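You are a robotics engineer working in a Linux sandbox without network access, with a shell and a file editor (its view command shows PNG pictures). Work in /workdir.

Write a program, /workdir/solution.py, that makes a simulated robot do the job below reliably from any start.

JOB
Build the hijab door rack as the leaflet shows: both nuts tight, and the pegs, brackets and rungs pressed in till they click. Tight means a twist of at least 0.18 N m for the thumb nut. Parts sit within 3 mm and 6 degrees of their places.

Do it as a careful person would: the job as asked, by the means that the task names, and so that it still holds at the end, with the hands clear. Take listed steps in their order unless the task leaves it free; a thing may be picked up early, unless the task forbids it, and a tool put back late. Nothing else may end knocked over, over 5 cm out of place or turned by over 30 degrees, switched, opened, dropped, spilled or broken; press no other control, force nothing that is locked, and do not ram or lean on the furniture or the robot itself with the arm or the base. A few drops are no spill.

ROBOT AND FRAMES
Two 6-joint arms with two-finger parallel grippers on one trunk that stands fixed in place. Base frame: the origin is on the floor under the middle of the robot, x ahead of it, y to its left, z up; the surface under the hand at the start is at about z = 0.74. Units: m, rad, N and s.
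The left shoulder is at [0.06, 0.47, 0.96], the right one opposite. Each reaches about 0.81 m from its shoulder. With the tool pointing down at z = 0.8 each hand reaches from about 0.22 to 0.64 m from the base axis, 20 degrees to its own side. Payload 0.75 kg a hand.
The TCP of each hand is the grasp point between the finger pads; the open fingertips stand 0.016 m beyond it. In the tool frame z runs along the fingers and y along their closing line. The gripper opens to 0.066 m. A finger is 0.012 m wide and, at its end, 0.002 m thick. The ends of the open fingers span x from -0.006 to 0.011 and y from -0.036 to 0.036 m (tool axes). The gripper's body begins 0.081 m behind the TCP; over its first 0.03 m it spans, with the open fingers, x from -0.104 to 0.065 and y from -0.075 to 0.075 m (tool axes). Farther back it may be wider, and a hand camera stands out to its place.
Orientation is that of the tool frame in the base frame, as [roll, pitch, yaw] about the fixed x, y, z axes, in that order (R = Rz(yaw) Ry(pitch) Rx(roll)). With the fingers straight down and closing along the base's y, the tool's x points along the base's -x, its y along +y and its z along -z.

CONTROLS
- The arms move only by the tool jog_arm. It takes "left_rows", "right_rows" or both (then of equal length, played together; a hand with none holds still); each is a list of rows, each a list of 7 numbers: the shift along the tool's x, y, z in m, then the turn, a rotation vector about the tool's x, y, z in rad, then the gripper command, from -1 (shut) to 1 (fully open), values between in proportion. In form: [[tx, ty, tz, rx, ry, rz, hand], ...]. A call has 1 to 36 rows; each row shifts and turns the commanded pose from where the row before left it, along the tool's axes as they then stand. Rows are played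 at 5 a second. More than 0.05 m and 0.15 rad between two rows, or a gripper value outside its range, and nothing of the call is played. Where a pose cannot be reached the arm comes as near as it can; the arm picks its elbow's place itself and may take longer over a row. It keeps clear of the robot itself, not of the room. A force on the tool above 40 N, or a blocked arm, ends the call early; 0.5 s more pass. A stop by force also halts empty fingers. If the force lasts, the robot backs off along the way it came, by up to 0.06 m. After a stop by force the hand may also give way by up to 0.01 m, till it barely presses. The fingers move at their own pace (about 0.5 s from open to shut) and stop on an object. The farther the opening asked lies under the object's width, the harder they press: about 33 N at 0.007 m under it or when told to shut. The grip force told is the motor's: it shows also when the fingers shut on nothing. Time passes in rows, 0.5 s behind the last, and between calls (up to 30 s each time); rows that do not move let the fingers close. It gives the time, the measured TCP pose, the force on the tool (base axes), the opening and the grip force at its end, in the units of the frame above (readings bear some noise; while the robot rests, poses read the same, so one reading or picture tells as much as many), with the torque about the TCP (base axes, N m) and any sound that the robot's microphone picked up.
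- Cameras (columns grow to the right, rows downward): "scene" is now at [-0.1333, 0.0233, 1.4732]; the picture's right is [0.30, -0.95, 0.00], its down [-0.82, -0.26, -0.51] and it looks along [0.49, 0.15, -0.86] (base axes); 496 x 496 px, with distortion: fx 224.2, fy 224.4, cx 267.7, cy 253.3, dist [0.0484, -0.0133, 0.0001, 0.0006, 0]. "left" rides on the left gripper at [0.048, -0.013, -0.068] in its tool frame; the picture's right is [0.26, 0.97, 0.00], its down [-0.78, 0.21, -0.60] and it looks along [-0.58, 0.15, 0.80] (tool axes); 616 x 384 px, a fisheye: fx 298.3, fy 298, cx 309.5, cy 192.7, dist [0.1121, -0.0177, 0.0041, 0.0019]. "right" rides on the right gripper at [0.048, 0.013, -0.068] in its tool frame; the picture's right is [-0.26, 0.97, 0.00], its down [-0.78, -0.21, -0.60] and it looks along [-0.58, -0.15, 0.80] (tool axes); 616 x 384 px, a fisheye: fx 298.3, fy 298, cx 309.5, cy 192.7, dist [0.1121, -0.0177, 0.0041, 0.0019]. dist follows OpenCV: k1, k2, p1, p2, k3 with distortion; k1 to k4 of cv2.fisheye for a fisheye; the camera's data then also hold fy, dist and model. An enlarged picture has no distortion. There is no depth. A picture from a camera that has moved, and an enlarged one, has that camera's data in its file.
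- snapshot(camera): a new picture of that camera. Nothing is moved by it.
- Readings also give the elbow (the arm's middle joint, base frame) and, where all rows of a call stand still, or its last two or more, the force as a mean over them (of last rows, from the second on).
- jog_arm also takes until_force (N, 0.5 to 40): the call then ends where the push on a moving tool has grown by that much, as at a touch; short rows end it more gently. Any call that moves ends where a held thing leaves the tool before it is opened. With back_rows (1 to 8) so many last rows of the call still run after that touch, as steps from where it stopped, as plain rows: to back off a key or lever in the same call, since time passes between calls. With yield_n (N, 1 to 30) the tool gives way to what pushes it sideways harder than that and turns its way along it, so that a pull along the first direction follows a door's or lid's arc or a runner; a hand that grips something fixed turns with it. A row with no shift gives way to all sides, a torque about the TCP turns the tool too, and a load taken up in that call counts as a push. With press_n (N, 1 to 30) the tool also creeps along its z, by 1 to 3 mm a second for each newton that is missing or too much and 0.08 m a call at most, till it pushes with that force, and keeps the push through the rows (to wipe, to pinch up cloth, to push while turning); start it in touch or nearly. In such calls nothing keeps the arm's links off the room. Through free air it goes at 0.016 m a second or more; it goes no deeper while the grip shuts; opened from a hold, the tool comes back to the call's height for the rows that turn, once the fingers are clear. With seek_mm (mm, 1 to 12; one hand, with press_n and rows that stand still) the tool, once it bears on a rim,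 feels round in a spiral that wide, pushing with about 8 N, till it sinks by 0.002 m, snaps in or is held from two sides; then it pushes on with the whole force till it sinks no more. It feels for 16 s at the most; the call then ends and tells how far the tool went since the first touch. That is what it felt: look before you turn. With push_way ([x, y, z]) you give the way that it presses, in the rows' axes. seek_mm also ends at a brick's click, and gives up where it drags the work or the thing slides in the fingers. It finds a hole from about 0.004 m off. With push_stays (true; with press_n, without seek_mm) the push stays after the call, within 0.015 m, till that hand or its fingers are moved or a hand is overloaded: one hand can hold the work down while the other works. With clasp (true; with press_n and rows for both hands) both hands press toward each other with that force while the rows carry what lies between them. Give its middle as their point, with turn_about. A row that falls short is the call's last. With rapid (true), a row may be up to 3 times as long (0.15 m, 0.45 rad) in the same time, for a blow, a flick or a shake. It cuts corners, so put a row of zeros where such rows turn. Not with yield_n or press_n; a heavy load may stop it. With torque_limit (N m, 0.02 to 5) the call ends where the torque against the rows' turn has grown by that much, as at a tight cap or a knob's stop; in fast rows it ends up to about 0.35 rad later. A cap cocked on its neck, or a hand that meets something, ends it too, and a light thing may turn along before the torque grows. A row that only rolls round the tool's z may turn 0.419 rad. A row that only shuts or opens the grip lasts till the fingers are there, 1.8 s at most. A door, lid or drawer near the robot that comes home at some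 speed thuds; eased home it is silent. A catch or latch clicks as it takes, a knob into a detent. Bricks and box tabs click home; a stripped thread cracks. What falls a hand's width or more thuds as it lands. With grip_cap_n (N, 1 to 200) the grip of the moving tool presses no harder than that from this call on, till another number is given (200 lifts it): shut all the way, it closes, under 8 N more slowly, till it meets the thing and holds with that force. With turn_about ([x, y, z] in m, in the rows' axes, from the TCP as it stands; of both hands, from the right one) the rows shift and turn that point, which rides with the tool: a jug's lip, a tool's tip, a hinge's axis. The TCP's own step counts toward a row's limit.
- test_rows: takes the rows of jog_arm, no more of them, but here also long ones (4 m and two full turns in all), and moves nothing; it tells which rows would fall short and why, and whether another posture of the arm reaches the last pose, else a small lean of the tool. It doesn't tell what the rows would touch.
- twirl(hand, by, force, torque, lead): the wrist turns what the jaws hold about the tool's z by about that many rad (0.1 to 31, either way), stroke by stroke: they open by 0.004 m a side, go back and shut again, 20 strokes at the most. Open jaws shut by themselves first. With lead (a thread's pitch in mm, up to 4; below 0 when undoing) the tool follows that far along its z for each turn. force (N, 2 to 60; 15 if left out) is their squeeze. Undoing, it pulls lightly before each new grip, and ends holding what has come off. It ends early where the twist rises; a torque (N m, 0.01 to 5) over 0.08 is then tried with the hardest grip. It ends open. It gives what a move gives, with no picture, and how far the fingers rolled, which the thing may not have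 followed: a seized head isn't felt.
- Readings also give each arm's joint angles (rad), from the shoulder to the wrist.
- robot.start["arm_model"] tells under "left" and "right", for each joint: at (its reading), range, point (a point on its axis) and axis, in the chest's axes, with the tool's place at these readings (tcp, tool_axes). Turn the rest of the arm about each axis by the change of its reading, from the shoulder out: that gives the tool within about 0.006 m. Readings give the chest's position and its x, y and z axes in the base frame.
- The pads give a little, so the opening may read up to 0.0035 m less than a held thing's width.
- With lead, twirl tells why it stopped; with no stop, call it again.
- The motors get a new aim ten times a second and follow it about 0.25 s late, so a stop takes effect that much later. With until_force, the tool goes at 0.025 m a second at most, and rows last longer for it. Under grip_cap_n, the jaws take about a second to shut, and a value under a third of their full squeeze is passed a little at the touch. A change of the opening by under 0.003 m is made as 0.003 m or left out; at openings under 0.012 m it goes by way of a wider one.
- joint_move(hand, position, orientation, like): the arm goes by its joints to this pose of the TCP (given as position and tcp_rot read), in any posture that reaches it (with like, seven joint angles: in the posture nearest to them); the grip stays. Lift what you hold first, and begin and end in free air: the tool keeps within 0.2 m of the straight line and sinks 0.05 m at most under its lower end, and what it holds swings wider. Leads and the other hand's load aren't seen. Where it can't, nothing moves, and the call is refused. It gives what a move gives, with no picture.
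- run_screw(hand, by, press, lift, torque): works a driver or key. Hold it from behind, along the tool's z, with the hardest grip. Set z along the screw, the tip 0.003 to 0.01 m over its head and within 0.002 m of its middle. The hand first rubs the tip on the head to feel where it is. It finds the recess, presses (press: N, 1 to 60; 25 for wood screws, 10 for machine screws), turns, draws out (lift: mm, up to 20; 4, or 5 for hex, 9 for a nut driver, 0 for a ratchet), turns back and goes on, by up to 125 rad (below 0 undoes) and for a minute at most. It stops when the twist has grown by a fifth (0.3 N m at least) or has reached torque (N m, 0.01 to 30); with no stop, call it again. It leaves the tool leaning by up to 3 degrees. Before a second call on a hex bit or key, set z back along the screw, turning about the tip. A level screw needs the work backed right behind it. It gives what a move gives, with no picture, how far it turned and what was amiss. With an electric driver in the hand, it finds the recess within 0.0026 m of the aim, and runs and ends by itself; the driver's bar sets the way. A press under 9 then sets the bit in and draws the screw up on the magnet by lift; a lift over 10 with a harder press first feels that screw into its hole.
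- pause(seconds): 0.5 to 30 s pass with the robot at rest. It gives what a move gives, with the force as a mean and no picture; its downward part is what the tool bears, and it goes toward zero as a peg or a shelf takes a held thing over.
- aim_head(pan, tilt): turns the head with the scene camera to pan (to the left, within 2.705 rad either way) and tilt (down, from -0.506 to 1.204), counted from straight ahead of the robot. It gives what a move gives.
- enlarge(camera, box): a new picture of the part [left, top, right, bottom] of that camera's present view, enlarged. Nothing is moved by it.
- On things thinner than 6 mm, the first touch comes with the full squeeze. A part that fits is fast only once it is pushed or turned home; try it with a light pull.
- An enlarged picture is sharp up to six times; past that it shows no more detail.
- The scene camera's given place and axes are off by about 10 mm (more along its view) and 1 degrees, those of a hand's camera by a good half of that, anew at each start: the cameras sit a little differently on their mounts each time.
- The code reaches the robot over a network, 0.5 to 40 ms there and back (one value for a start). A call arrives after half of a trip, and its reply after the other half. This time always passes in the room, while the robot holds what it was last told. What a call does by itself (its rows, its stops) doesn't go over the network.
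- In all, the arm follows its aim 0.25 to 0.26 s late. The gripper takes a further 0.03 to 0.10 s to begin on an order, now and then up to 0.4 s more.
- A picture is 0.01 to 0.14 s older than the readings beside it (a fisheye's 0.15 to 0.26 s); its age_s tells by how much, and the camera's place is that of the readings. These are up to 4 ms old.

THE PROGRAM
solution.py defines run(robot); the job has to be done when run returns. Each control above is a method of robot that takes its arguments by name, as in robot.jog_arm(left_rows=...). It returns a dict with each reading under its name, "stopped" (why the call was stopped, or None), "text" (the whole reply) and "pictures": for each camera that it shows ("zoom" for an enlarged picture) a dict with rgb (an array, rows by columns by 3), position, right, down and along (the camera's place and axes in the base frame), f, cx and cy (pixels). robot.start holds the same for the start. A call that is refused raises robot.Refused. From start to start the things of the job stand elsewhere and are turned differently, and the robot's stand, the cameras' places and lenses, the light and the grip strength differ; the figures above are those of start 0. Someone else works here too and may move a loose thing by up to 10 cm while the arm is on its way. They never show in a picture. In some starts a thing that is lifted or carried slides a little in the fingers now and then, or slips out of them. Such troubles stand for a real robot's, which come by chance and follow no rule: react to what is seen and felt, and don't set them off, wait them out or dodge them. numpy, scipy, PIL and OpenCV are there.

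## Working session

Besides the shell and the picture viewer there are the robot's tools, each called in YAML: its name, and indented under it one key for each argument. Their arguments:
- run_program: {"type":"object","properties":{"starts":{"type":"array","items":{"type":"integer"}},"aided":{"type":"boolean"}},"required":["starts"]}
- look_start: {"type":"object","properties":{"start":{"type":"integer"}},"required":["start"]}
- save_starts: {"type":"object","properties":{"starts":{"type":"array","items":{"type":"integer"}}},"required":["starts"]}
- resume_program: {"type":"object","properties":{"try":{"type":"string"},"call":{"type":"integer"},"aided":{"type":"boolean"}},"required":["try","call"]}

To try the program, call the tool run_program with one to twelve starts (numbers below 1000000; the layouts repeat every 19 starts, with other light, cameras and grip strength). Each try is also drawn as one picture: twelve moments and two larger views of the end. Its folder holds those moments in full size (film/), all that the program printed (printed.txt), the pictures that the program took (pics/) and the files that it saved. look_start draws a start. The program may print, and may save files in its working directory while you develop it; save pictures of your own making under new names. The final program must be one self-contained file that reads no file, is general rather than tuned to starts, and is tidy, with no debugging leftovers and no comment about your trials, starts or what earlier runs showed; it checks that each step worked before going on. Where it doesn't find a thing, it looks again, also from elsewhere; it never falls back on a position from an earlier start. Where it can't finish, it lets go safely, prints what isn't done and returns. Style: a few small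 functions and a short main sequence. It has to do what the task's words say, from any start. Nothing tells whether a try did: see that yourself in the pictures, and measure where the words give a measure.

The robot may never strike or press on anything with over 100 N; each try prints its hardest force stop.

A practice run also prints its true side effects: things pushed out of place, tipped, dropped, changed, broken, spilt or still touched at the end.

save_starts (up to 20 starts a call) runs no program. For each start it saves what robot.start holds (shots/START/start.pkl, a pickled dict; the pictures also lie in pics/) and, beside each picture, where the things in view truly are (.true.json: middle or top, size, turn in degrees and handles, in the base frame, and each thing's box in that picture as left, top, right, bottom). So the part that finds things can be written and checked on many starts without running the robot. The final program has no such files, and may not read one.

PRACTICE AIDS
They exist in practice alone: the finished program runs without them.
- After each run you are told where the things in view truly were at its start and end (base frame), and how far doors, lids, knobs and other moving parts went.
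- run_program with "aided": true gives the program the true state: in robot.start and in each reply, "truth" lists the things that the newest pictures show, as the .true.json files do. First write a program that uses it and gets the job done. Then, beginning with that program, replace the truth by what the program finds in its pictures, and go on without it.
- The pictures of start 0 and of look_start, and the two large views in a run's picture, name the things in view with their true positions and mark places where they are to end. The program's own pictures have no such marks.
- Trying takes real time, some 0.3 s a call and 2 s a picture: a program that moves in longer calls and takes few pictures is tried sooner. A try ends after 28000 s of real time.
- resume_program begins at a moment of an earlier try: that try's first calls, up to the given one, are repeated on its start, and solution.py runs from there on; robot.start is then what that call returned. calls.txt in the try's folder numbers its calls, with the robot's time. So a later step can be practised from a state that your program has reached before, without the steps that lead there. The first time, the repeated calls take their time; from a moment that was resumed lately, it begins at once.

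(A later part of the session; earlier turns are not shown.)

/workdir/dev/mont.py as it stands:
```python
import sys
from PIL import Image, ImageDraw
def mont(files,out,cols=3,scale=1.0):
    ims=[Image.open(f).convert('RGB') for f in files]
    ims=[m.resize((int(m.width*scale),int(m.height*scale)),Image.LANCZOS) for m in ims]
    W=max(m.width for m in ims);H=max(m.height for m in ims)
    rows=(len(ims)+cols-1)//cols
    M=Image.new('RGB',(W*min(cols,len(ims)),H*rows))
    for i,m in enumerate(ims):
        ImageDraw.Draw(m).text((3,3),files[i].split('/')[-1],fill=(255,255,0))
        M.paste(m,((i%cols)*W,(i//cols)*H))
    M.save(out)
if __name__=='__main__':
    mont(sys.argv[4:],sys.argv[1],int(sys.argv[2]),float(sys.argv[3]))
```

```bash
cd /workdir && sed -n 1,340p src/f_job.py
```

```text
# ---------------------------------------------------------------- the bench: what lies where

PARK = {'left': shift(0.25, 0.5, 1.05) @ DOWN, 'right': shift(0.3, -0.42, 1.05) @ DOWN}
LOOKS = {'left': [(-100, 0, 200, 0, 0), (-40, 60, 130, -50, 0), (-100, 30, 130, 40, 0), (-80, -40, 130, 0, -15),
                  (0, 120, 110, -30, 10), (20, 60, 150, 10, -20)],
         'right': [(-40, -90, 210, 65, -25), (-70, -160, 140, 20, -10), (0, -120, 130, 90, -25),
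                   (-60, -40, 140, 60, -35), (20, -180, 180, 110, -20), (-70, -170, 120, 90, 0)]}
HANDLES = [(grip, OPEN) for grip in holds([(-25, 110, 2), (-75, 110, 2)], (0,), (10, 25), 18, 4)]
YARD = grid((0.1, 0.07, 0.04, 0), (-0.085, -0.05, -0.015))
LOOKOUTS = [(grip, OPEN) for grip in holds([(0, 0, 0)], (0,), (0, 20, 40), 70, -15)]
Part = namedtuple('Part', 'kind pose')


def others(parts, but):
    """These parts, but for the one at this pose."""
    return [Part(kind, T) for kind, T in parts if but is None or np.linalg.norm(kind.middle(T) - kind.middle(but)) > MM]


class Bench:
    """The arms, the frame with what is fitted to it, the loose parts and the one that is held."""

    def __init__(self, robot):
        self.robot, self.left, self.right = robot, Arm(robot, 'left'), Arm(robot, 'right')
        self.arm, self.frame, self.fitted, self.loose, self.load = None, None, [], [], None
        self.levelling, self.edge, self.clutter, self.homes = None, None, np.zeros((0, 3)), None
        self.vacated, self.heard = [], 0

    def clicks(self):
        return self.left.snaps + self.right.snaps

    def built(self):
        return [Part(kind, self.frame @ seat) for kind, seat in self.fitted]

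    def missing(self, kind):
        return sum(other is kind for other, _ in STEPS) - sum(other is kind for other, _ in self.fitted + self.loose)

    def solids(self):
        return FRAME.at(self.frame).solids + [kind.hull.at(T) for kind, T in self.built() + self.loose]

    def dots(self, but=None):
        """Points all over what stands in the way, but for the part at this pose."""
        parts = [apply(T, kind.dots) for kind, T in others(self.built() + self.loose, but)]
        return np.concatenate([self.clutter, *parts] + [apply(self.frame, FRAME_DOTS)] * (but is not self.frame))

    def use(self, arm):
        """One arm works at a time; the other waits out of the way and out of the head's view."""
        if self.arm not in (None, arm):
            glide(self, self.arm, PARK[self.arm.hand])
        self.arm = arm
        return arm


class Load:
    """A part in the fingers."""

    def __init__(self, choice, kind, origin):
        self.arm, self.kind, self.origin, self.opening = choice.arm, kind, origin, choice.opening
        self.hold, self.seat = inv(self.arm.tool) @ origin, None
        self.hold[1, 3] -= kind.middle(self.hold)[1]

    @property
    def pose(self):
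        return self.arm.tool @ self.hold

    @property
    def lead(self):
        return apply(self.hold, self.kind.lead)

    def is_held(self):
        return abs(self.arm.gap - self.opening + SLACK) < 5 * MM

    def see(self, view):
        """See how it now sits in the fingers."""
        for spread in ((2.5, 0.7, 2.5, 1.5, 4, 3), (6, 1, 6, 3, 15, 10)):
            T, match = locate(view, self.kind.close, self.pose, self.arm.tool @ shift(*TIP * 0.75), spread)
            if match > 0.55:
                break
        show('held', view, [(self.kind.shape, T)])  # DEV
        note('held', self.kind.name, match, mm(shift(*-TIP) @ inv(self.arm.tool) @ T @ inv(self.hold) @ shift(*TIP)))  # DEV
        if match < 0.45 or not self.is_held():
            raise Trouble(f'the {self.kind.name} does not sit in the fingers as it did')
        self.hold = inv(self.arm.tool) @ T
        view.blinds += [(solid.at(T), MM) for solid in self.kind.shape.solids]


def survey(bench):
    """With both arms out of the way, take pictures of the table and find the frame in them."""
    bench.use(None)
    scene = View(bench.robot.aim_head(pan=0.2, tilt=0.75)['pictures'].get('scene')
                 or bench.robot.snapshot(camera='scene')['pictures']['scene'])
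    views = [zoom(bench.robot, scene, *tile) for tile in TILES]
    keep('survey', dict(zooms=[view.picture for view in views], truth=bench.robot.truth))  # DEV
    if bench.levelling is None:
        T, eye = find_frame(views, (0.03, 0.03, 0.03)), scene.told[:3, 3]
        tilt = pose(eye, np.cross(T[:3, 2], (0, 0, 1))) @ pose(-eye)
        bench.levelling = up(tilt, TABLE - (tilt @ T)[2, 3])
    for view in views:
        view.camera = bench.levelling @ view.told
    bench.frame = level(find_frame(views, (5e-4, 2e-3, 2e-3)))
    add_tints(views)
    return views


def take_stock(bench):
    """Find all the parts as they are laid out, the table's edge and what else stands about."""
    views, bench.loose = survey(bench), []
    for kind, count in ((NUT, 2), (RUNG, 3), (STRIP, 1), (BRACKET, 6), (PLATE, 2)):
        bench.loose += [Part(kind, T) for T in find_parts(views, kind, kind.rests[:1], count, bench.solids())]
    strips = [T for kind, T in bench.loose if kind is STRIP]
    if not strips:
        raise Trouble('the pegs are not to be seen')
    bench.loose = [part for part in bench.loose if part.kind is not STRIP] + [Part(PEG, strips[0] @ T) for T in SOCKETS]
    bench.edge = find_edge(views[0])
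    bench.clutter = np.r_[find_clutter(views, bench.dots()), apply(strips[0], STRIP_BASE.dots())]
    for view in views:  # DEV
        show(f'stock{views.index(view)}', view, [(kind.shape, T) for kind, T in bench.loose] + [(FRAME, bench.frame)])  # DEV


def sight_rungs(bench):
    """See anew where the rungs lie along their length, which only the head's camera can tell."""
    views = survey(bench)
    for k, (kind, T) in enumerate(bench.loose):
        if kind is RUNG:
            S, match = max((locate(view, kind.shape, S, S, (2, 2, 0.1, 0.1, 0.1, 0.5), 200, 1)
                            for view in views for S in (T @ shift(x * MM) for x in range(-16, 17, 4))), key=MATCH)
            note('sighted', match, mm(inv(T) @ S))  # DEV
            bench.loose[k] = Part(kind, S if match > 0.45 else T)


def see_frame(bench, view):
    """The frame's pose as the hand in use now has to reckon with it."""
    view.blinds += [(solid.at(T), MM) for kind, T in bench.built() for solid in kind.shape.solids]
    pivot = shift(*bench.arm.tool[:2, 3], TABLE)
    for spread, tries in (((3, 3, 2, 0.3, 0.3, 0.6), 1), ((10, 10, 2, 0.3, 0.3, 3), 8)):
        T, match = locate(view, FRAME, bench.frame, pivot, spread, tries=tries)
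        if match > 0.45:
            show('frame', view, [(FRAME, T)])  # DEV
            bench.frame = level(T)
            return T
    show('noframe', view, [(FRAME, T)])  # DEV
    raise Trouble('the frame is not where it was')


# ---------------------------------------------------------------- moving about

def is_safe(bench, T, dots):
    """Whether the hand in use, and what it holds, pass well clear of everything at T."""
    low = [apply(T, TIP)[None]] + ([apply(T @ bench.load.hold, bench.load.kind.dots)] if bench.load else [])
    low = np.concatenate(low)
    return (low[:, 2].min() > TABLE + 0.029 and dots.query(low)[0].min() > 10 * MM
            and is_clear(up(T, -8 * MM), round(max(bench.arm.opening, bench.arm.gap), 3), dots.data))


def glide(bench, arm, T):
    """Go up, across and down to T, no higher than what stands in between asks."""
    dots = cKDTree(bench.dots())
    for height in np.arange(TABLE + 0.04, 1.06, 0.01):
        first, last = (up(S, max(0, height - S[2, 3])) for S in (arm.goal, T))
        if all(is_safe(bench, arm.place(q), dots) for q in [arm.posture(first), *arm.route(arm.posture(first), last, 0.015)]):
            return arm.line(first, last, T)
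    raise Trouble('there is no clear way')


def calibrate(bench, arm):
    """Learn where the arm truly is, by looking at the frame from several postures."""
    bench.use(arm)
    arm.sights, before = [], bench.frame
    for x, y, z, yaw, tilt in LOOKS[arm.hand]:
        arm.travel(arm.nearer(pose(before[:3, 3] + np.multiply((x, y, z), MM)) @ spin(yaw * DEG) @ pitch(tilt * DEG) @ DOWN))
        view = arm.look()
        spread = np.repeat((4, 1.2) if arm.sights else (14, 3), 3)
        T, match = locate(view, FRAME, before, view.camera, spread, count=6000)
        show('sight', view, [(FRAME, T)])  # DEV
        if match > 0.6:
            arm.learn(before @ inv(T) @ view.camera)
    arm.travel(arm.tool)
    survey(bench)
    if len(arm.sights) < 5 or apart(FRAME_DOTS, before, bench.frame) > 2 * MM:
        raise Trouble(f'the {arm.hand} hand did not get a steady view of the frame')


def frame_homes(bench):
    """Two poses for the frame, between the parts on its left and the rungs on its right.

    At the first the left hand can stand upright over both studs; at the second the table bears all of it.
    """
    shoulder = apply(bench.left.base, bench.left.points[1])
    rungs = max((apply(T, kind.dots)[:, 1].max() for kind, T in bench.loose if kind is RUNG), default=-1)
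    y = min([T[1, 3] - (0.21 if kind is PEG else 0.19) for kind, T in bench.loose
             if kind in (PEG, NUT) and T[1, 3] > bench.frame[1, 3]], default=bench.frame[1, 3])
    y = max(y, rungs + 0.175)
    x = shoulder[0] + np.clip(np.sqrt(0.578 ** 2 - (shoulder[1] - y + STUDS[1][0] * MM) ** 2) - STUDS[1][1] * MM, 0.265, 0.33)
    places = (x, y), (max(bench.edge + 0.138, x, shoulder[0] + 0.3), np.clip(rungs + 0.2, y - 0.06, y))
    return [shift(*place, TABLE) @ spin(-np.pi / 2) for place in places]


def move_frame(bench, goal):
    """Slide the frame by its top bar, unless it lies near enough to this pose."""
    for slack in (20, 12, 12, 20):
        if apart(FRAME_DOTS, goal, bench.frame) < slack * MM:
            return
        arm = bench.use(bench.left)
        handle, arm.opening = must(choose(arm, HANDLES, [bench.frame[None], goal[None]], bench.dots(bench.frame)), 'frame').grip, OPEN
        glide(bench, arm, up(bench.frame @ handle, 0.035))
        arm.land(see_frame(bench, arm.look()) @ handle, TIP, 2 * MM)
        arm.grip(0)
        if abs(arm.gap - 0.05) > 5 * MM:
            raise Trouble('the frame is not in the fingers')
        arm.line(goal @ handle, pace=0.012)
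        arm.grip(OPEN)
        bench.frame = goal
        arm.line(up(arm.goal, 0.05))
        survey(bench)
        note('frame moved', goal[:2, 3] / MM, mm(inv(goal) @ bench.frame))  # DEV
    raise Trouble('the frame does not slide')


# ---------------------------------------------------------------- looking for a lost part

def overlook(bench):
    """Pictures of the whole table by the hands' cameras, which see behind what the head's cannot."""
    views = []
    for y, _ in TILES:
        arm = bench.use(bench.left if y > 0 else bench.right)
        arm.opening = OPEN
        glide(bench, arm, arm.nearer(shift(0.4, y, 0.97) @ pitch(15 * DEG) @ DOWN))
        views.append(arm.look())
        add_tints(views[-1:])
    keep('overlook', dict(zooms=[view.picture for view in views], cameras=[view.camera for view in views]))  # DEV
    return views


def examine(bench, kind, spot, ways):
    """Look from near by whether a part of this kind lies at the spot, and in which of these ways."""
    choices = (choose(arm, LOOKOUTS, [shift(*spot) @ ROUND], bench.dots()) for arm in (bench.left, bench.right))
    choice = min(filter(None, choices), key=lambda choice: choice.strain, default=None)
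    if choice:
        arm, arm.opening = bench.use(choice.arm), OPEN
        glide(bench, arm, choice.poses[0] @ choice.grip)
        view, guesses = arm.look(), [kind.centred(T, spot) for T in ways]
        keep('examine', dict(picture=view.picture, camera=view.camera, blinds=[(s.corners, m) for s, m in view.blinds], spot=spot, kind=kind.name))  # DEV
        T, match = max((locate(view, kind.close, T, shift(*kind.middle(T)), (8, 8, 1, 4, 4, 6), 800, 2) for T in guesses), key=MATCH)
        if match < 0.65:
            T, match = locate(view, kind.close, T, shift(*kind.middle(T)), (3, 3, 3, 15, 15, 10), 6000, 20)
        note('EXAMINED', kind.name, match, kind.middle(T) / MM, T[2, :3])  # DEV
        show('examined', view, [(kind.shape, T)])  # DEV
        if match > 0.55 and is_free(kind, T, bench.solids()):
            bench.loose.append(Part(kind, T))


def find_missing(bench, kind):
    """Look for those parts of this kind that are not where they were, however they may lie now."""
    for look in (survey, overlook):
        if bench.missing(kind):
            for T in find_parts(look(bench), kind, kind.anyhow, bench.missing(kind) + 3, bench.solids()):
                known = any(np.linalg.norm((other.middle(S) - kind.middle(T))[:2]) < 0.02 for other, S in bench.loose)
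                if bench.missing(kind) and not known:
                    examine(bench, kind, kind.middle(T), kind.headings(kind.anyhow, 15))


# ---------------------------------------------------------------- handling a part

def take(bench, kind, choice):
    """Pick up the part at the choice's first pose."""
    arm, noted, grip = bench.use(choice.arm), choice.poses[0], choice.grip
    arm.opening = choice.opening
    glide(bench, arm, up(noted @ grip @ shift(z=-0.025), 0.015))
    view, bench.loose = arm.look(), others(bench.loose, noted)
    spread = (4, 4, 0.7, 0.2, 0.2, 1) if kind is RUNG else (4, 4, 1.5, 0.5, 0.5, 6)
    T, match = locate(view, kind.close, noted, shift(*kind.middle(noted)), spread)
    show('loose', view, [(kind.shape, T)])  # DEV
    if match < 0.45:
        raise Trouble(f'the {kind.name} is not where it was')
    if np.linalg.norm(kind.middle(T) - kind.middle(noted)) > 8 * MM:
        bench.loose.append(Part(kind, T))
        raise Trouble(f'the {kind.name} has shifted')
    try:
        arm.land(T @ grip, TIP, 1.5 * MM)
    except Blocked:
        bench.clutter = np.r_[bench.clutter, apply(arm.tool, TIP + grid([0], (-arm.gap / 2, arm.gap / 2)))]
        raise
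    arm.grip(0)
    bench.load = Load(choice, kind, T)
    note('gripped', arm.gap / MM, (choice.opening - SLACK) / MM, mm(inv(T @ grip) @ arm.tool))  # DEV
    if not bench.load.is_held():
        raise Trouble(f'the {kind.name} is not in the fingers')
    arm.line(up(arm.goal, 0.025), pace=0.008)
    if kind is BRACKET:
        bench.vacated.append(T[:3, 3])


def let_go(bench):
    arm, opening = bench.load.arm, bench.load.opening
    bench.load = None
    arm.grip(opening)
    arm.line(up(arm.goal, 0.035))


def put_down(bench, T):
    """Set the held part down at T."""
    load, arm, kind = bench.load, bench.use(bench.load.arm), bench.load.kind
    tool = T @ inv(load.hold)
    glide(bench, arm, up(tool, 0.032))
    with suppress(Trouble):
        load.see(arm.look())
    arm.land(pose(kind.middle(T) - kind.middle(tool @ load.hold)) @ tool, load.lead, 2 * MM)
    arm.bear([(0, 0, -2)] * 2 + [(0, 0, 0)], load.lead)
    note('put down', mm(inv(T) @ load.pose))  # DEV
    bench.loose.append(Part(kind, kind.centred(T, kind.middle(load.pose))))
    let_go(bench)


def spots(bench, kind, rest, places):
    """The poses at which the part would lie free at one of these places."""
    taken = cKDTree(bench.dots()[:, :2])
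    poses = (kind.centred(T, place) for place in places for T in turned([rest], 15))
    return np.array([T for T in poses if apply(T, kind.dots)[:, 0].min() > bench.edge + 0.01
                     and taken.query(apply(T, kind.hull.corners)[:, :2])[0].min() > 0.02])


def carries(bench, kind, parts, goals, least):
    """For each arm and each of these loose parts, the easiest way to bring it to one of the goals."""
    choices = (choose(arm, kind.grips, [T @ kind.turns, goals], bench.dots(T), least)
               for arm in (bench.left, bench.right) for T in parts if len(goals))
    return sorted(filter(None, choices), key=lambda choice: choice.strain + (choice.arm is bench.right))


def plan_fetch(bench, kind, seats):
    """The next move with a part of this kind, and whether that is to its seat; else it is to a handier place."""
    parts = [T for other, T in bench.loose if other is kind]
    in_the_way = [T for T in parts if (np.abs(kind.middle(inv(bench.frame) @ T)) < FRAME_DOTS.max(0))[:2].all()]
    parts = in_the_way or parts
    direct = carries(bench, kind, parts, seats, 40)
    if direct and (direct[0].strain < 5 or kind is RUNG):
        return direct[0], True
    for places in (apply(bench.frame, YARD), bench.vacated):
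        moves = [move for rest in kind.on_table for move in carries(bench, kind, parts, spots(bench, kind, rest, places), 40)]
        for move in sorted(moves, key=lambda move: (-round(move.poses[0][0, 3], 2), move.strain)):
```

```bash
cd /workdir && sed -n 341,660p src/f_job.py
```

```text
            if places is bench.vacated or carries(bench, kind, move.poses[1:], seats, 8):
                return move, False
        if direct:
            return direct[0], True
    raise Trouble(f'no {kind.name} is within reach')


def topple(bench, T):
    """Turn a nut that lies on its head or its side toward upright, and let it fall on from there."""
    tilt, height = (100, 15.6) if T[2, 2] < -0.5 else (45, 7.6)
    places = apply(bench.frame, YARD + (-0.04, 0.04, 0))
    goals = np.concatenate([spots(bench, NUT, lying(pitch(a * DEG) @ spin(-15 * DEG), height), places) for a in (tilt, -tilt)])
    choice = must(next(iter(carries(bench, NUT, [T], goals, 40)), None), NUT.name)
    note('STAGE', 'nut', choice.arm.hand, choice.strain, choice.poses[0][:3, 3], choice.poses[1][:3, 3], np.arccos(-choice.grip[2, 2]) / DEG)  # DEV
    take(bench, NUT, choice)
    put_down(bench, choice.poses[1])
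    T = bench.loose.pop().pose
    examine(bench, NUT, NUT.middle(T), [S for S in NUT.headings(NUT.on_table, 15) if S[:2, 2] @ T[:2, 2] > -0.1])


def fetch(bench, kind, seat):
    """Take a loose part so that it can go onto the seat, laying it ready first if need be."""
    for _ in range(6):
        find_missing(bench, kind)
        if kind is RUNG:
            sight_rungs(bench)
        fallen = [T for other, T in bench.loose if other is kind is NUT and T[2, 2] < 0.5]
        if fallen:
            topple(bench, fallen[0])
            continue
        choice, ready = plan_fetch(bench, kind, bench.frame @ seat @ kind.turns)
        note('FETCH' if ready else 'STAGE', kind.name, choice.arm.hand, choice.strain, choice.poses[0][:3, 3], choice.poses[1][:3, 3], np.arccos(-choice.grip[2, 2]) / DEG)  # DEV
        take(bench, kind, choice)
        if ready:
            bench.load.seat = inv(bench.frame) @ choice.poses[1]
            return
        put_down(bench, choice.poses[1])
    raise Trouble(f'no hand can take a {kind.name} the right way')


def present(bench):
    """Hold the part beside its seat, where the camera sees both; gives the seat's pose."""
    load, arm, dots = bench.load, bench.use(bench.load.arm), cKDTree(bench.dots())
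    over = up(bench.frame @ load.seat @ inv(load.hold), load.kind.touch + 0.019)
    beside = over @ shift(y=0.025 * np.sign((bench.frame - over)[:3, 3] @ over[:3, 1]))
    ahead = pose(over[:3, 0] * [-0.015, -0.015, 0]) @ beside
    stands = np.array([ahead, beside, over])
    costs = arm.strain(stands) + (0, 2, 6) + [0 if is_safe(bench, T, dots) else 50 for T in stands]
    glide(bench, arm, stands[np.argmin(costs)])
    view = arm.look()
    load.see(view)
    return see_frame(bench, view) @ load.seat


def feel_in(load, place, aside):
    """Lower the part onto its seat and rub it about lightly, till it sinks; gives its height over the seat."""
    arm, kind = load.arm, load.kind
    arm.land(pose((*aside, kind.touch)) @ place @ inv(load.hold), load.lead, 0.9 * MM, 1.5 * MM)

    def height():
        return apply(inv(place) @ load.pose, kind.lead)[2] - kind.lead[2]
    circle, rubs = np.arange(12) * np.pi / 3, [4, 6.5]
    while height() > kind.loose + MM:
        before = height()
        arm.bear([(0, 0, -4)] * 2, load.lead)
        note('  feel', before / MM, apply(inv(place) @ load.pose, kind.lead) / MM - kind.lead / MM)  # DEV
        if height() > before - 0.7 * MM:
            if not rubs:
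                break
            force = rubs.pop(0)
            arm.bear([(2 * np.cos(a), 2 * np.sin(a), -force) for a in circle] + [(0, 0, -force)], load.lead)
    arm.bear([(0, 0, 0)], load.lead)
    return height()


def insert(bench):
    """Put the held part loosely into its seat, and let it go only once it is seen to be in."""
    load, arm, kind = bench.load, bench.load.arm, bench.load.kind
    for tries in range(10):
        aside = 0.3 * MM * max(tries - 2, 0) ** 0.5 * np.array([np.cos(2.4 * tries), np.sin(2.4 * tries)])
        height = feel_in(load, present(bench), aside)
        note('TRY', kind.name, tries, height / MM)  # DEV
        if height < kind.touch - 1.2 * MM:
            view = arm.look()
            load.see(view)
            lead = apply(inv(see_frame(bench, view) @ load.seat) @ load.pose, kind.lead) - kind.lead
            note('  in?', lead / MM)  # DEV
            if lead[2] < kind.touch - 2 * MM and np.linalg.norm(lead[:2]) < 7 * MM:
                bench.fitted.append(Part(kind, load.seat))
                return let_go(bench)
        arm.line(up(arm.goal, kind.touch - height + 0.012), pace=0.008)
    raise Trouble(f'the {kind.name} does not go in')


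def inspect(bench):
    """Look at the part that was put in last; gives its seat's pose and its own."""
    (kind, seat), view = bench.fitted[-1], bench.arm.look()
    blinds = list(view.blinds)
    place = see_frame(bench, view) @ seat
    view.blinds = blinds + [(solid.at(T), MM) for other, T in bench.built()[:-1] for solid in other.shape.solids]
    T, match = locate(view, kind.close, up(place, kind.loose / 2), place, (1, 1, 3, 2, 2, 10 if kind is NUT else 2))
    note('lies', kind.name, match, mm(inv(place) @ T))  # DEV
    show('lies', view, [(kind.shape, T)])  # DEV
    if match < 0.45:
        bench.fitted.pop()
        raise Trouble(f'the {kind.name} is not on its seat')
    return place, T


def stand_over(bench, grips):
    """Bring an open hand over the part that was put in last, ready for one of these grips; gives that grip."""
    kind, place = bench.built()[-1]
    stops, dots = [up(place, kind.loose) @ kind.turns], bench.dots(place)
    choice = must(bench.arm and choose(bench.arm, grips, stops, dots, 5) or choose(bench.left, grips, stops, dots), kind.name)
    arm = bench.use(choice.arm)
    arm.opening = 0.042
    glide(bench, arm, up(choice.poses[0] @ choice.grip, 0.032))
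    return inv(up(place, kind.loose)) @ choice.poses[0] @ choice.grip


# ---------------------------------------------------------------- making a part fast

STROKE = 2.6
TIGHT = 0.28
WRENCH = holds([(0, 0, 5)], (15,), (0,), 16, 0)[0]


def check_plate(bench):
    stand_over(bench, PLATE.grips)
    place, T = inspect(bench)
    if apart(PLATE.dots, place, T) > 4 * MM:
        bench.loose.append(Part(bench.fitted.pop().kind, T))
        raise Trouble('the plate does not lie flat')


def press_home(bench):
    """Press the part in with the shut fingertips till it clicks; one that stays stuck on top is to be taken anew."""
    kind = bench.fitted[-1].kind
    for presses in range(6):
        thumb, arm = stand_over(bench, kind.thumbs), bench.arm
        place, T = inspect(bench)
        clicked, proud = bench.clicks() > bench.heard, (T - place)[2, 3] > 3 * MM
        if clicked and not proud:
            return
        if proud and not clicked and presses > 1 and kind is not PEG:
            bench.loose.append(Part(bench.fitted.pop().kind, T))
            break
        arm.opening = 0
        arm.land(pose(apply(T @ thumb, TIP) - apply(place @ thumb, TIP)) @ place @ thumb, TIP, 1.2 * MM, MM)
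        arm.press(0.012)
        arm.line(up(arm.goal, 0.03), pace=0.015)
    raise Trouble(f'the {kind.name} does not click in')


def hold_frame(bench):
    """Bear on the frame's side with the right fingertips, so that it does not turn with the nut."""
    grips = [(grip, 0.0) for grip in holds([(150, -76, BAR + 2)], (165, 180), (35, 40), 15.8)]
    choice = must(choose(bench.right, grips, [bench.frame[None]], bench.dots()), 'frame')
    arm = bench.use(bench.right)
    arm.opening = 0
    glide(bench, arm, up(bench.frame @ choice.grip, 0.035))
    T = see_frame(bench, arm.look()) @ choice.grip
    arm.land(T, TIP, 2 * MM, MM)
    for _ in range(2):
        arm.bear([(0, 0, -9)] * 2, TIP)
    note('holding', apply(inv(T) @ arm.tool, TIP) / MM - TIP / MM, arm.reply['contact_force'])  # DEV
    if np.linalg.norm(apply(inv(T) @ arm.tool, TIP) - TIP) > 7 * MM:
        raise Trouble('the right hand does not bear on the frame')
    bench.arm = None


def turn_nut(arm, height, idle):
    """One stroke with the gripped nut, slower as it nears its seat.

    Tells whether it has come tight: the twist has risen far enough, or so far that the nut forces the jaws apart.
    """
    free = min((height - 0.8 * MM) / MM * 2 * np.pi, arm.plan[5] + STROKE)
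    if free > 0.3:
        arm.wind(free)
        idle.append(arm.reply['ft_torque'][2])
    twists, narrowest = [0, 0], arm.gap
    while np.mean(twists[-2:]) < TIGHT and (arm.gap < narrowest + 0.8 * MM or max(twists) < 0.21):
        if arm.plan[5] < 0.05 - STROKE:
            return False
        arm.wind((4 if max(twists[-3:]) > 0.1 else 12) * DEG)
        twists.append(arm.reply['ft_torque'][2] - np.median(idle))
        narrowest = min(narrowest, arm.gap)
    note('twists', np.array(twists), np.array(idle))  # DEV
    return True


def screw_down(bench):
    """Run the nut down stroke by stroke and tighten it, while the other hand holds the frame."""
    hold_frame(bench)
    stand_over(bench, [(WRENCH, 0.042)])
    arm, idle, axis = bench.arm, [0.07], TIP * [0, 0, 1]
    for stroke in range(14):
        arm.wind(arm.plan[5] - STROKE)
        place, T = inspect(bench)
        height = (T - place)[2, 3]
        grips = up(pose(T[:3, 3], (spin(heading(T)))[:3, :3]), max(4 * MM - height, 2.5 * MM) - 5 * MM) @ ROUND @ WRENCH
        grip = max(grips, key=lambda S: S[:3, 0] @ arm.goal[:3, 0])
        if stroke:
            arm.centre(grip, axis)
        else:
            arm.land(grip, axis, MM)
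            arm.relax()
        arm.grip(0)
        note('stroke', height / MM, arm.gap / MM, arm.miss(axis) / MM)  # DEV
        if abs(arm.gap - 0.026) > 4 * MM:
            raise Trouble('the nut is not in the fingers')
        tight = turn_nut(arm, height, idle)
        arm.grip(0.042)
        if tight:
            arm.line(up(arm.goal, 0.035))
            place, T = inspect(bench)
            bench.use(None)
            bench.right.bear([(0, 0, 0)], TIP)
            bench.use(bench.right).line(up(bench.right.goal, 0.04))
            if (T - place)[2, 3] < 1.5 * MM:
                return
            break
    raise Trouble('the nut does not run down')


# ---------------------------------------------------------------- the job

FASTEN = {PLATE: check_plate, NUT: screw_down, PEG: press_home, BRACKET: press_home, RUNG: press_home}


def get_ready(bench):
    """Find where the hands' cameras sit, and take both arms out of the head's view."""
    for arm in (bench.left, bench.right):
        arm.travel(PARK[arm.hand])
        arm.find_mount(bench.robot.start['pictures'][arm.hand])


def draw_frame(bench):
    bench.homes = frame_homes(bench)
    move_frame(bench, bench.homes[0])


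def install(bench, number):
    """Carry out this step of the leaflet, from whatever an earlier try at it has left."""
    kind, seat = STEPS[number]
    if len(bench.fitted) <= number:
        if not bench.load:
            move_frame(bench, bench.homes[kind not in (PLATE, NUT)])
            fetch(bench, kind, seat)
        bench.heard = bench.clicks()
        insert(bench)
    FASTEN[kind](bench)
    note('DONE', number, kind.name, max(bench.left.reply['time_s'], bench.right.reply['time_s']))  # DEV
    save(bench, number)  # DEV


def withdraw(bench):
    """Open the hands that hold no part, lift both and take them out of the way."""
    for arm in sorted((bench.left, bench.right), key=lambda arm: arm is not bench.arm):
        arm.call('pause', seconds=0.5)
        if bench.load and not bench.load.is_held():
            bench.load = None
        if not (bench.load and bench.load.arm is arm) and arm.gap > 2 * MM:
            arm.grip(min(arm.gap + SLACK, OPEN))
        arm.rise(np.clip(TABLE + 0.12 - arm.tool[2, 3], 0.005, 0.07))
        arm.travel(PARK[arm.hand])
    bench.arm = None


def put_back(bench):
    if bench.load:
        put_down(bench, bench.load.origin)


def persist(bench, step, *details):
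    """Take a step. After trouble, look where the frame is and try again; now and then with a new grasp."""
    for tries in range(8):
        try:
            if tries:
                withdraw(bench)
                survey(bench)
            if bench.load and (bench.load.seat is None or tries % 3 == 2):
                put_back(bench)
            return step(bench, *details)
        except (Trouble, bench.robot.Refused) as trouble:
            note('TROUBLE', trouble, where(trouble))  # DEV
            reason = trouble
    raise Trouble(reason)


def give_up(bench, trouble, done):
    for step in (withdraw, put_back, withdraw):
        with suppress(Trouble, bench.robot.Refused):
            step(bench)
    print(f'Stopped because {trouble}. Not done:', ', '.join(kind.name for kind, _ in STEPS[done:]))


def run(robot):
    bench, number = Bench(robot), 0
    try:
        persist(bench, get_ready)
        persist(bench, take_stock)
        persist(bench, calibrate, bench.left)
        persist(bench, draw_frame)
        persist(bench, calibrate, bench.right)
        save(bench, -1)  # DEV
        for number in range(len(STEPS)):
            persist(bench, install, number)
        persist(bench, Bench.use, None)
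    except Trouble as trouble:
        give_up(bench, trouble, number)
```

```bash
cd /workdir && ls runs/038_start44 | head -50; grep -v locate runs/038_start44/notes.txt | cut -c1-220 | head -40; cat dev/lib.py; cat dev/harness.py
```

```text
calls.txt
film
film.png
k0007_survey.pkl
k0032_survey.pkl
k0057_survey.pkl
k0082_survey.pkl
k0107_survey.pkl
k0132_survey.pkl
k0156_survey.pkl
k0181_survey.pkl
k0207_survey.pkl
log.pkl
notes.txt
pics
printed.txt
solution.py
v0007_stock0.jpg
v0007_stock1.jpg
v0007_stock2.jpg
v0010_sight.jpg
v0013_sight.jpg
v0016_sight.jpg
v0019_sight.jpg
v0022_sight.jpg
v0025_sight.jpg
v0035_frame.jpg
v0060_frame.jpg
v0085_frame.jpg
v0110_frame.jpg
v0135_frame.jpg
v0159_frame.jpg
v0184_frame.jpg
v0210_frame.jpg
[7] frame found 0.94 [455.47 219.09 724.75  -0.61   0.79 -96.77]
[7] frame found 0.94 [467.15 216.82 740.02   0.01   0.   -96.76]
[7]   part nut 0.79 [323.76 530.16 743.5 ] 1.00 1.30
[7]   part nut 0.75 [406.15 528.56 743.5 ] 1.00 14.09
[7]   part rung 0.82 [439.3   -5.48 759.  ] 1.00 2.20
[7]   part rung 0.78 [441.06 -53.5  759.  ] 1.00 2.19
[7]   part rung 0.78 [ 442.79 -101.52  759.  ] 1.00 2.13
[7]   part rung 0.35 [235.8   44.69 759.  ] 1.00 89.52
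[7]   part strip of pegs 0.48 [480.23 447.33 770.77] 1.00 2.74
[7]   part strip of pegs 0.30 [388.72 -70.34 770.76] 1.00 0.82
[7]   part bracket 0.62 [664.45 -86.61 756.95] 1.00 91.27
[7]   part bracket 0.57 [ 499.37 -149.77  756.95] 1.00 106.02
[7]   part bracket 0.56 [ 621.06 -194.33  756.95] 1.00 124.96
[7]   part bracket 0.56 [ 377.05 -186.32  756.95] 1.00 97.11
[7]   part bracket 0.56 [ 421.79 -175.54  756.95] 1.00 75.19
[7]   part bracket 0.55 [ 330.44 -184.12  756.95] 1.00 78.39
[7]   part bracket 0.37 [ 352.35 -187.11  756.95] 1.00 84.67
[7]   part plate 0.73 [498.53 574.24 755.  ] 1.00 -94.09
[7]   part plate 0.67 [596.36 567.38 755.  ] 1.00 -93.81
[7]   part plate 0.48 [487.05 364.24 755.  ] 1.00 -96.97
[10] learn [ 5.06 -0.94  0.56] [-0.   -0.03 -0.02  1.08 -1.63 -1.3  -2.45  4.32 -2.42] res [0. 0. 0. 0. 0. 0.]
[13] learn [-10.71  -8.28   1.8 ] [ 0.42 -0.19  0.03 -1.59 -0.43 -2.98 -2.03  4.75 -5.2 ] res [0.08 1.48 0.41 0.31 0.68 0.26]
[16] learn [ -9.53 -10.2    1.61] [ 0.15 -0.04  0.02 -1.31 -0.73 -2.64 -2.42  4.66 -4.79] res [0.61 2.2  0.71 0.22 0.61 0.35]
[19] learn [-1.8   8.29 14.51] [ 0.34 -0.06 -0.02  1.3   0.84 -2.29 -2.19  2.67 -2.29] res [2.27 2.74 0.75 0.18 0.56 0.49]
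[22] learn [ 2.58  7.52 10.41] [ 0.49 -0.02 -0.03  1.58 -0.26 -1.76 -2.09  3.2  -2.01] res [2.38 2.74 0.86 0.25 0.68 0.68]
[25] learn [ 4.25  9.6  15.83] [ 0.36 -0.07 -0.03  2.05  0.37 -1.29 -2.23  2.27 -1.49] res [3.34 2.89 1.57 0.33 0.61 0.5 ]
[32] frame found 0.94 [467.21 216.84 740.04   0.02  -0.   -96.76]
[42] TROUBLE the hand has met something draw_frame/move_frame/land/steer
[57] frame found 0.94 [467.19 216.83 740.06   0.01  -0.01 -96.77]
[67] TROUBLE the hand has met something draw_frame/move_frame/land/steer
[82] frame found 0.94 [467.21 216.84 740.04   0.02  -0.01 -96.77]
[92] TROUBLE the hand has met something draw_frame/move_frame/land/steer
[107] frame found 0.94 [467.21 216.83 740.04   0.02  -0.   -96.77]
[117] TROUBLE the hand has met something draw_frame/move_frame/land/steer
[132] frame found 0.94 [467.21 216.84 740.04   0.02  -0.01 -96.77]
[141] TROUBLE the hand has met something draw_frame/move_frame/land/steer
[156] frame found 0.94 [467.21 216.84 740.04   0.02  -0.   -96.77]
[166] TROUBLE the hand has met something draw_frame/move_frame/land/steer
[181] frame found 0.94 [467.22 216.84 740.03   0.02  -0.01 -96.77]
[192] TROUBLE the hand has met something draw_frame/move_frame/land/steer
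import sys,pickle,json,glob,time
exec(''.join(open(f).read() for f in sorted(glob.glob('/workdir/src/*.py'))))
exec(open('/workdir/dev/harness.py').read().split('_run = run')[0])
def load_pic(path):
    d=json.load(open(path[:-4]+'.json')); d['rgb']=cv2.imread(path)[...,::-1].copy(); return d
def arm_from(d):
    a=Arm.__new__(Arm); a.__dict__.update(d); return a
def draw(view,items,scale=1.,gamma=.7):
    im=(255*(np.ascontiguousarray(view.rgb)/255.)**gamma).astype(np.uint8)
    im=cv2.resize(im,None,fx=scale,fy=scale,interpolation=cv2.INTER_CUBIC)
    for k,(shape,T,*c) in enumerate(items):
        p,_=view.samples(shape,T,6.0/scale)
        for u,v in (view.pixels(apply(T,p))+.5)*scale-.5:
            cv2.circle(im,(int(round(u*16)),int(round(v*16))),10,c[0] if c else (0,255,0),-1,cv2.LINE_AA,4)
    return np.ascontiguousarray(im[...,::-1])
def state(path):
    return revive(None,pickle.load(open(glob.glob(path)[0],'rb')))


import pickle as _pickle, traceback as _tb, base64 as _b64, zlib as _zlib
np.set_printoptions(linewidth=200, suppress=True, precision=2)
_NOTES = []


def note(*what):
    _NOTES.append(f'[{Logged.calls}] ' + ' '.join(f'{w:.2f}' if isinstance(w, float) else str(w) for w in what))


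def show(name, view, items, scale=1.25, box=None):
    im = (255 * (np.ascontiguousarray(view.rgb) / 255.) ** 0.7).astype(np.uint8)
    im = cv2.resize(im, None, fx=scale, fy=scale, interpolation=cv2.INTER_CUBIC)
    for k, (shape, T) in enumerate(items):
        p, _ = view.samples(shape, T, 6.0 / scale)
        for u, v in (view.pixels(apply(T, p)) + 0.5) * scale - 0.5:
            cv2.circle(im, (int(round(u * 16)), int(round(v * 16))), 10, [(0, 255, 0), (255, 0, 255), (0, 255, 255)][k % 3], -1, cv2.LINE_AA, 4)
    cv2.imwrite(f'v{Logged.calls:04d}_{name}.jpg', im[..., ::-1], [cv2.IMWRITE_JPEG_QUALITY, 85])


def where(e):
    return '/'.join(f.name for f in _tb.extract_tb(e.__traceback__)[1:])


def mm(T):
    return twist(T) / ([MM] * 3 + [DEG] * 3)


def keep(name, thing):
    _pickle.dump(thing, open(f'k{Logged.calls:04d}_{name}.pkl', 'wb'))


def save(bench, number):
    d = {k: v for k, v in bench.__dict__.items() if k not in ('robot', 'left', 'right', 'arm', 'load')}
    for k in ('fitted', 'loose'):
        d[k] = [(kind.name, T) for kind, T in d[k]]
    for k in ('left', 'right'):
        d[k] = {a: b for a, b in getattr(bench, k).__dict__.items() if a != 'robot'}
    keep(f'state{number + 1}', dict(d, arm=bench.arm and bench.arm.hand, calls=Logged.calls, number=number + 1))
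    open('notes.txt', 'w').write('\n'.join(_NOTES) + '\n')


def revive(robot, d):
    bench = Bench.__new__(Bench)
    bench.__dict__.update(d, robot=robot, load=None)
    kinds = {kind.name: kind for kind, _ in STEPS}
    for k in ('fitted', 'loose'):
        setattr(bench, k, [Part(kinds[name], T) for name, T in d[k]])
    for k in ('left', 'right'):
        arm = Arm.__new__(Arm)
        arm.__dict__.update(d[k], robot=robot)
        setattr(bench, k, arm)
    bench.arm = d['arm'] and getattr(bench, d['arm'])
    Logged.calls = d['calls']
    return bench


class Logged:
    calls = 0

    def __init__(self, robot):
        self.robot, self.start, self.Refused, self.log = robot, robot.start, robot.Refused, []
        self.truth = robot.start.get('truth')

    def __getattr__(self, name):
        if name.startswith('_'):

        def call(**args):
            try:
                reply = getattr(self.robot, name)(**args)
            except self.Refused as e:
                note('REFUSED', name, e)
                raise
            Logged.calls += 1
            self.truth = reply.get('truth') or self.truth
            self.log.append((Logged.calls, name, args, {k: v for k, v in reply.items() if k != 'pictures'}))
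            known = ('time_s', 'left_', 'right_', 'chest', 'head pan', 'left joints', 'right joints', 'stops so far', 'stopped in')
            extra = [l for l in reply['text'].split('\n') if l.strip() and not l.startswith(known)]
            if name not in ('snapshot', 'enlarge') and (extra or reply['stopped']):
                note('  >>', name, reply['stopped'], extra)
            return reply
        return call

    def __getstate__(self):
        return {}

    def __setstate__(self, s):
        pass


_run = run


def run(robot):
    robot = Logged(robot)
    try:
        _run(robot)
    except BaseException:
        note(_tb.format_exc())
        print(_tb.format_exc()[-90:])
    finally:
        open('notes.txt', 'w').write('\n'.join(_NOTES) + '\n')
        _pickle.dump(robot.log, open('log.pkl', 'wb'))
```

```bash
cd /workdir && python3 dev/mont.py /tmp/m.png 3 0.7 runs/038_start44/v00{10,13,16,19,22,25}_sight.jpg; grep locate runs/038_start44/notes.txt | head -12 | cut -c1-200; ls runs/038_start44/pics | head -30
```

```text
[1]   locate 0.52 619 [-0.1   0.25 -6.16  0.24 -0.35  0.84]
[2]   locate 0.85 686 [12.75  0.7  -8.51  0.4   0.32  0.08]
[10]   locate 0.76 923 [-6.36 -9.85 14.47  1.13  0.49 -4.91]
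[13]   locate 0.84 1027 [-5.47  3.65  3.34 -0.27 -0.15  0.16]
[16]   locate 0.76 698 [ 0.4   2.23  3.24  0.12  0.23 -0.01]
[19]   locate 0.76 914 [-5.36  6.75  6.76 -0.64  0.97  0.1 ]
[22]   locate 0.72 722 [ 1.49 -3.6   1.88 -0.39 -0.23  0.16]
[25]   locate 0.87 741 [-0.71  7.94  6.01 -0.21  0.34 -0.25]
[35]   locate 0.63 489 [-7.26 -7.14  1.07 -0.71  0.38 -0.37]
[60]   locate 0.61 484 [-7.07 -6.37  0.94 -0.69  0.4  -0.34]
[85]   locate 0.61 486 [-7.34 -6.9   1.08 -0.8   0.4  -0.43]
[110]   locate 0.63 488 [-7.   -6.98  0.9  -0.7   0.31 -0.41]
000_left.json
000_left.png
000_right.json
000_right.png
000_scene.json
000_scene.png
005_scene.json
005_scene.png
006_zoom.json
006_zoom.png
007_zoom.json
007_zoom.png
008_zoom.json
008_zoom.png
012_left.json
012_left.png
015_left.json
015_left.png
019_left.json
019_left.png
022_left.json
022_left.png
026_left.json
026_left.png
029_left.json
029_left.png
035_scene.json
035_scene.png
036_zoom.json
036_zoom.png
```

View /tmp/m.png

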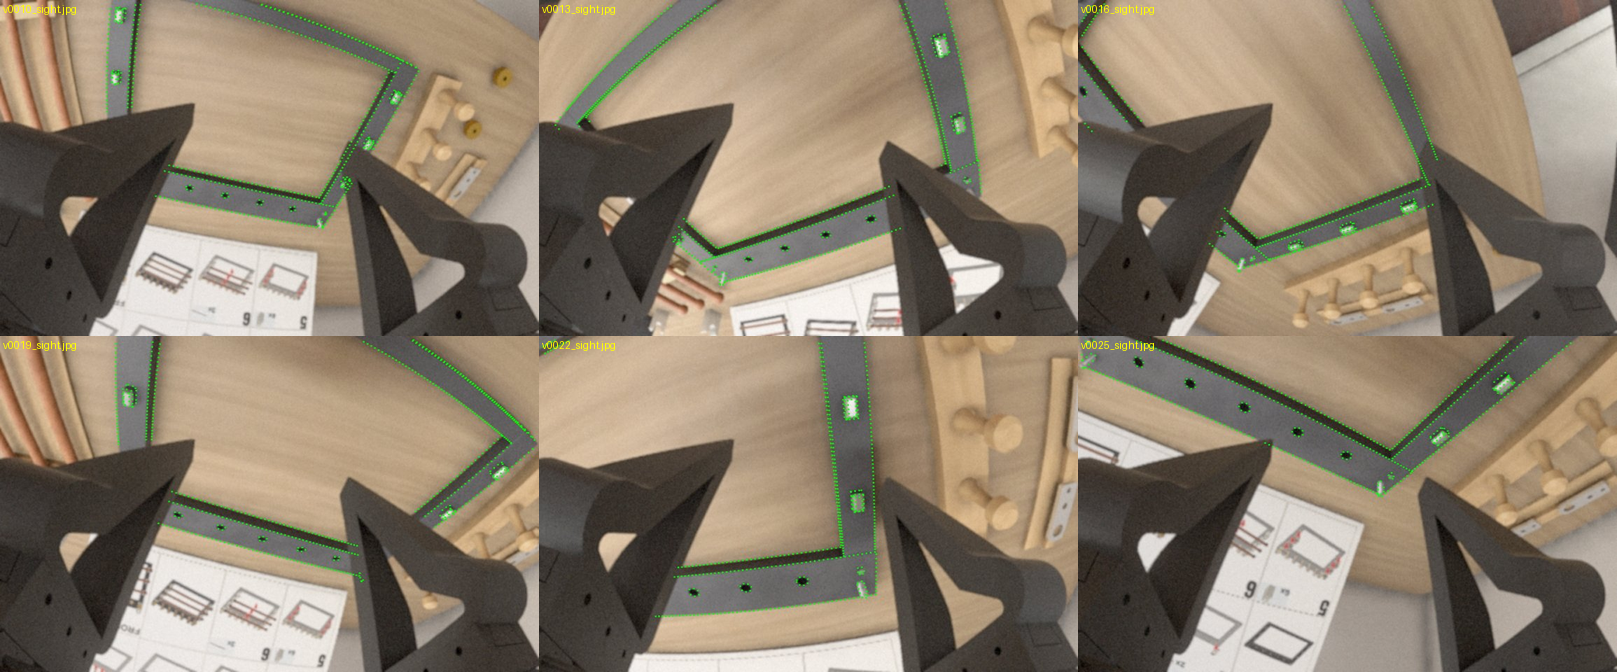

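```bash
cd /workdir && ls runs | tr '\n' ' ' | cut -c1-3000; echo; for f in runs/03[5-8]*/notes.txt; do echo -n "$f "; grep -m2 -E '^\[[12]\]   locate' $f | tr '\n' ' ' | cut -c1-160; echo; done; ls shots/3
```

```text
002_start1 003_start0 004_start0 005_start0 006_start0 007_start0 008_start0 008_start10 009_start10 010_start10 011_start0 012_start0 013_start0 014_start0 015_start0 016_start0 017_start0 017_start10 017_start3 018_start0 019_start0 020_start1 020_start13 021_start1 022_start1 023_start18 023_start6 024_start1 025_start0 025_start1 026_start0 027_start0 028_start0 029_start0 030_start0 031_start0 031_start6 032_start0 032_start6 033_start0 033_start6 034_start0 034_start15 034_start18 035_start0 036_start20 036_start22 036_start23 036_start25 036_start26 036_start27 036_start30 036_start32 036_start34 036_start35 036_start36 036_start37 037_start20 037_start22 037_start25 038_start39 038_start40 038_start41 038_start42 038_start43 038_start44 038_start45 038_start51 038_start53 038_start54 038_start55 038_start56 

runs/035_start0/notes.txt 
runs/036_start20/notes.txt [1]   locate 0.77 621 [ 6.63 -0.42 -3.26 -0.38  0.11 -0.03] [2]   locate 0.86 614 [ 5.66  5.69 -3.02  0.21  0.04  0.09] 

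runs/036_start22/notes.txt [1]   locate 0.83 537 [-7.69 -2.58  3.25  0.19  0.74 -0.17] [2]   locate 0.91 471 [-8.83  0.25 10.    0.31 -0.54  0.44] 

runs/036_start23/notes.txt [1]   locate 0.81 513 [-0.32  3.71  7.16 -0.17  0.07 -0.15] [2]   locate 0.84 549 [ 5.75 -2.84  2.59 -0.23  0.2   0.16] 

runs/036_start25/notes.txt [1]   locate 0.83 667 [ 6.39 -5.44 -8.84  0.38 -0.2   0.14] [2]   locate 0.88 505 [-1.96 -0.47  6.61  0.54 -0.78  0.49] 

runs/036_start26/notes.txt [1]   locate 0.78 470 [-10.07   0.99  14.24  -0.14  -0.06  -0.14] [2]   locate 0.90 509 [  1.36 -11.27   3.91   0.46  -0.31   0.68] 

runs/036_start27/notes.txt [1]   locate 0.85 566 [ 3.51 -8.33  3.52  0.16  0.38 -0.17] [2]   locate 0.89 563 [-1.89 -3.73 -1.27 -0.24 -0.04 -0.54] 

runs/036_start30/notes.txt [1]   locate 0.84 577 [ 2.17 -1.51  0.61  0.16  0.09 -0.16] [2]   locate 0.92 619 [ 5.24  2.89 -3.7   0.32  0.96 -0.06] 

runs/036_start32/notes.txt [1]   locate 0.81 584 [ 4.27 -0.2   0.3   0.47  0.17 -0.04] [2]   locate 0.90 576 [-3.45  4.49 -1.59 -0.27  0.85  0.17] 

runs/036_start34/notes.txt [1]   locate 0.84 476 [-3.46  1.63 11.53  0.1   0.16  0.06] [2]   locate 0.89 561 [ 3.13  3.5   1.72  0.27 -0.11 -0.15] 

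runs/036_start35/notes.txt [1]   locate 0.83 522 [-7.59  5.    3.82  0.26 -0.45 -0.12] [2]   locate 0.88 541 [-7.27 -0.02  0.47 -0.02  0.28 -0.24] 

runs/036_start36/notes.txt [1]   locate 0.86 544 [ 2.66 -1.57  4.95 -0.22  0.74  0.18] [2]   locate 0.88 497 [-4.43 -2.58  7.4  -0.41  0.56 -0.2 ] 

runs/036_start37/notes.txt [1]   locate 0.85 550 [ 0.62 -1.16  3.2   0.47  0.06 -0.26] [2]   locate 0.91 549 [ 1.91 -2.35  1.67  0.36 -0.42 -0.26] 

runs/037_start20/notes.txt [1]   locate 0.77 621 [ 6.62 -0.41 -3.25 -0.36  0.09 -0.02] [2]   locate 0.86 613 [ 5.65  5.69 -3.02  0.2   0.03  0.08] 

runs/037_start22/notes.txt [1]   locate 0.83 536 [-7.69 -2.58  3.24  0.19  0.73 -0.17] [2]   locate 0.91 473 [-8.82  0.24  9.99  0.32 -0.54  0.43] 

runs/037_start25/notes.txt [1]   locate 0.83 664 [ 6.39 -5.45 -8.82  0.36 -0.2   0.12] [2]   locate 0.88 505 [-1.96 -0.47  6.61  0.54 -0.78  0.49] 

runs/038_start39/notes.txt [1]   locate 0.87 512 [-2.86  1.1   7.46 -0.04  0.27  0.29] [2]   locate 0.86 508 [-3.22  1.79  6.79  0.1  -0.02  0.13] 

runs/038_start40/notes.txt [1]   locate 0.77 550 [-2.83  2.17  1.77 -0.44 -0.28 -0.56] [2]   locate 0.91 519 [-4.99 -1.4   4.67  0.66  0.44  0.32] 

runs/038_start41/notes.txt [1]   locate 0.83 581 [ 3.52  0.1   0.41 -0.18 -0.43  0.19] [2]   locate 0.88 599 [-2.9  -6.45 -7.69  0.07  0.58  0.28] 

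runs/038_start42/notes.txt [1]   locate 0.87 625 [ 5.69 -2.76 -3.36  0.54 -0.23 -0.64] [2]   locate 0.87 549 [-2.18  1.74  1.24 -0.34 -0.22  0.47] 

runs/038_start43/notes.txt [1]   locate 0.83 594 [-1.82 -4.68 -2.4   0.38  0.14 -0.1 ] [2]   locate 0.87 563 [-1.76  1.98 -0.15  0.3   0.05  0.26] 

runs/038_start44/notes.txt [1]   locate 0.52 619 [-0.1   0.25 -6.16  0.24 -0.35  0.84] [2]   locate 0.85 686 [12.75  0.7  -8.51  0.4   0.32  0.08] 

runs/038_start45/notes.txt [1]   locate 0.80 563 [-3.65 -3.92  0.94  0.34 -0.24  0.39] [2]   locate 0.88 622 [ 3.26 -6.51 -7.5   0.39 -0.01  0.36] 

runs/038_start51/notes.txt [1]   locate 0.88 554 [-6.13  3.57 -0.7   0.13 -0.13 -0.15] [2]   locate 0.89 642 [ 3.6   7.6  -8.4   0.65 -0.1  -0.18] 

runs/038_start53/notes.txt [1]   locate 0.78 499 [-8.32 -1.42  7.52  0.06 -0.5   0.35] [2]   locate 0.84 561 [-4.58  3.61 -0.38 -0.19  0.55 -0.11] 

runs/038_start54/notes.txt [1]   locate 0.83 458 [-3.09  5.   14.27 -0.25  0.55  0.27] [2]   locate 0.87 639 [ 3.21  1.1  -8.26  0.08 -0.4   0.28] 

runs/038_start55/notes.txt [1]   locate 0.51 528 [-6.34 -1.92  5.5  -0.55 -0.02 -0.52] [2]   locate 0.87 492 [-1.85 -2.56  8.41  0.74  0.14  0.21] 

runs/038_start56/notes.txt [1]   locate 0.86 578 [ 1.34 -0.24  0.53  0.02  0.21 -0.2 ] [2]   locate 0.87 551 [-2.87 -3.53  0.1   0.8  -0.19  0.47] 

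pics
start.pkl
```

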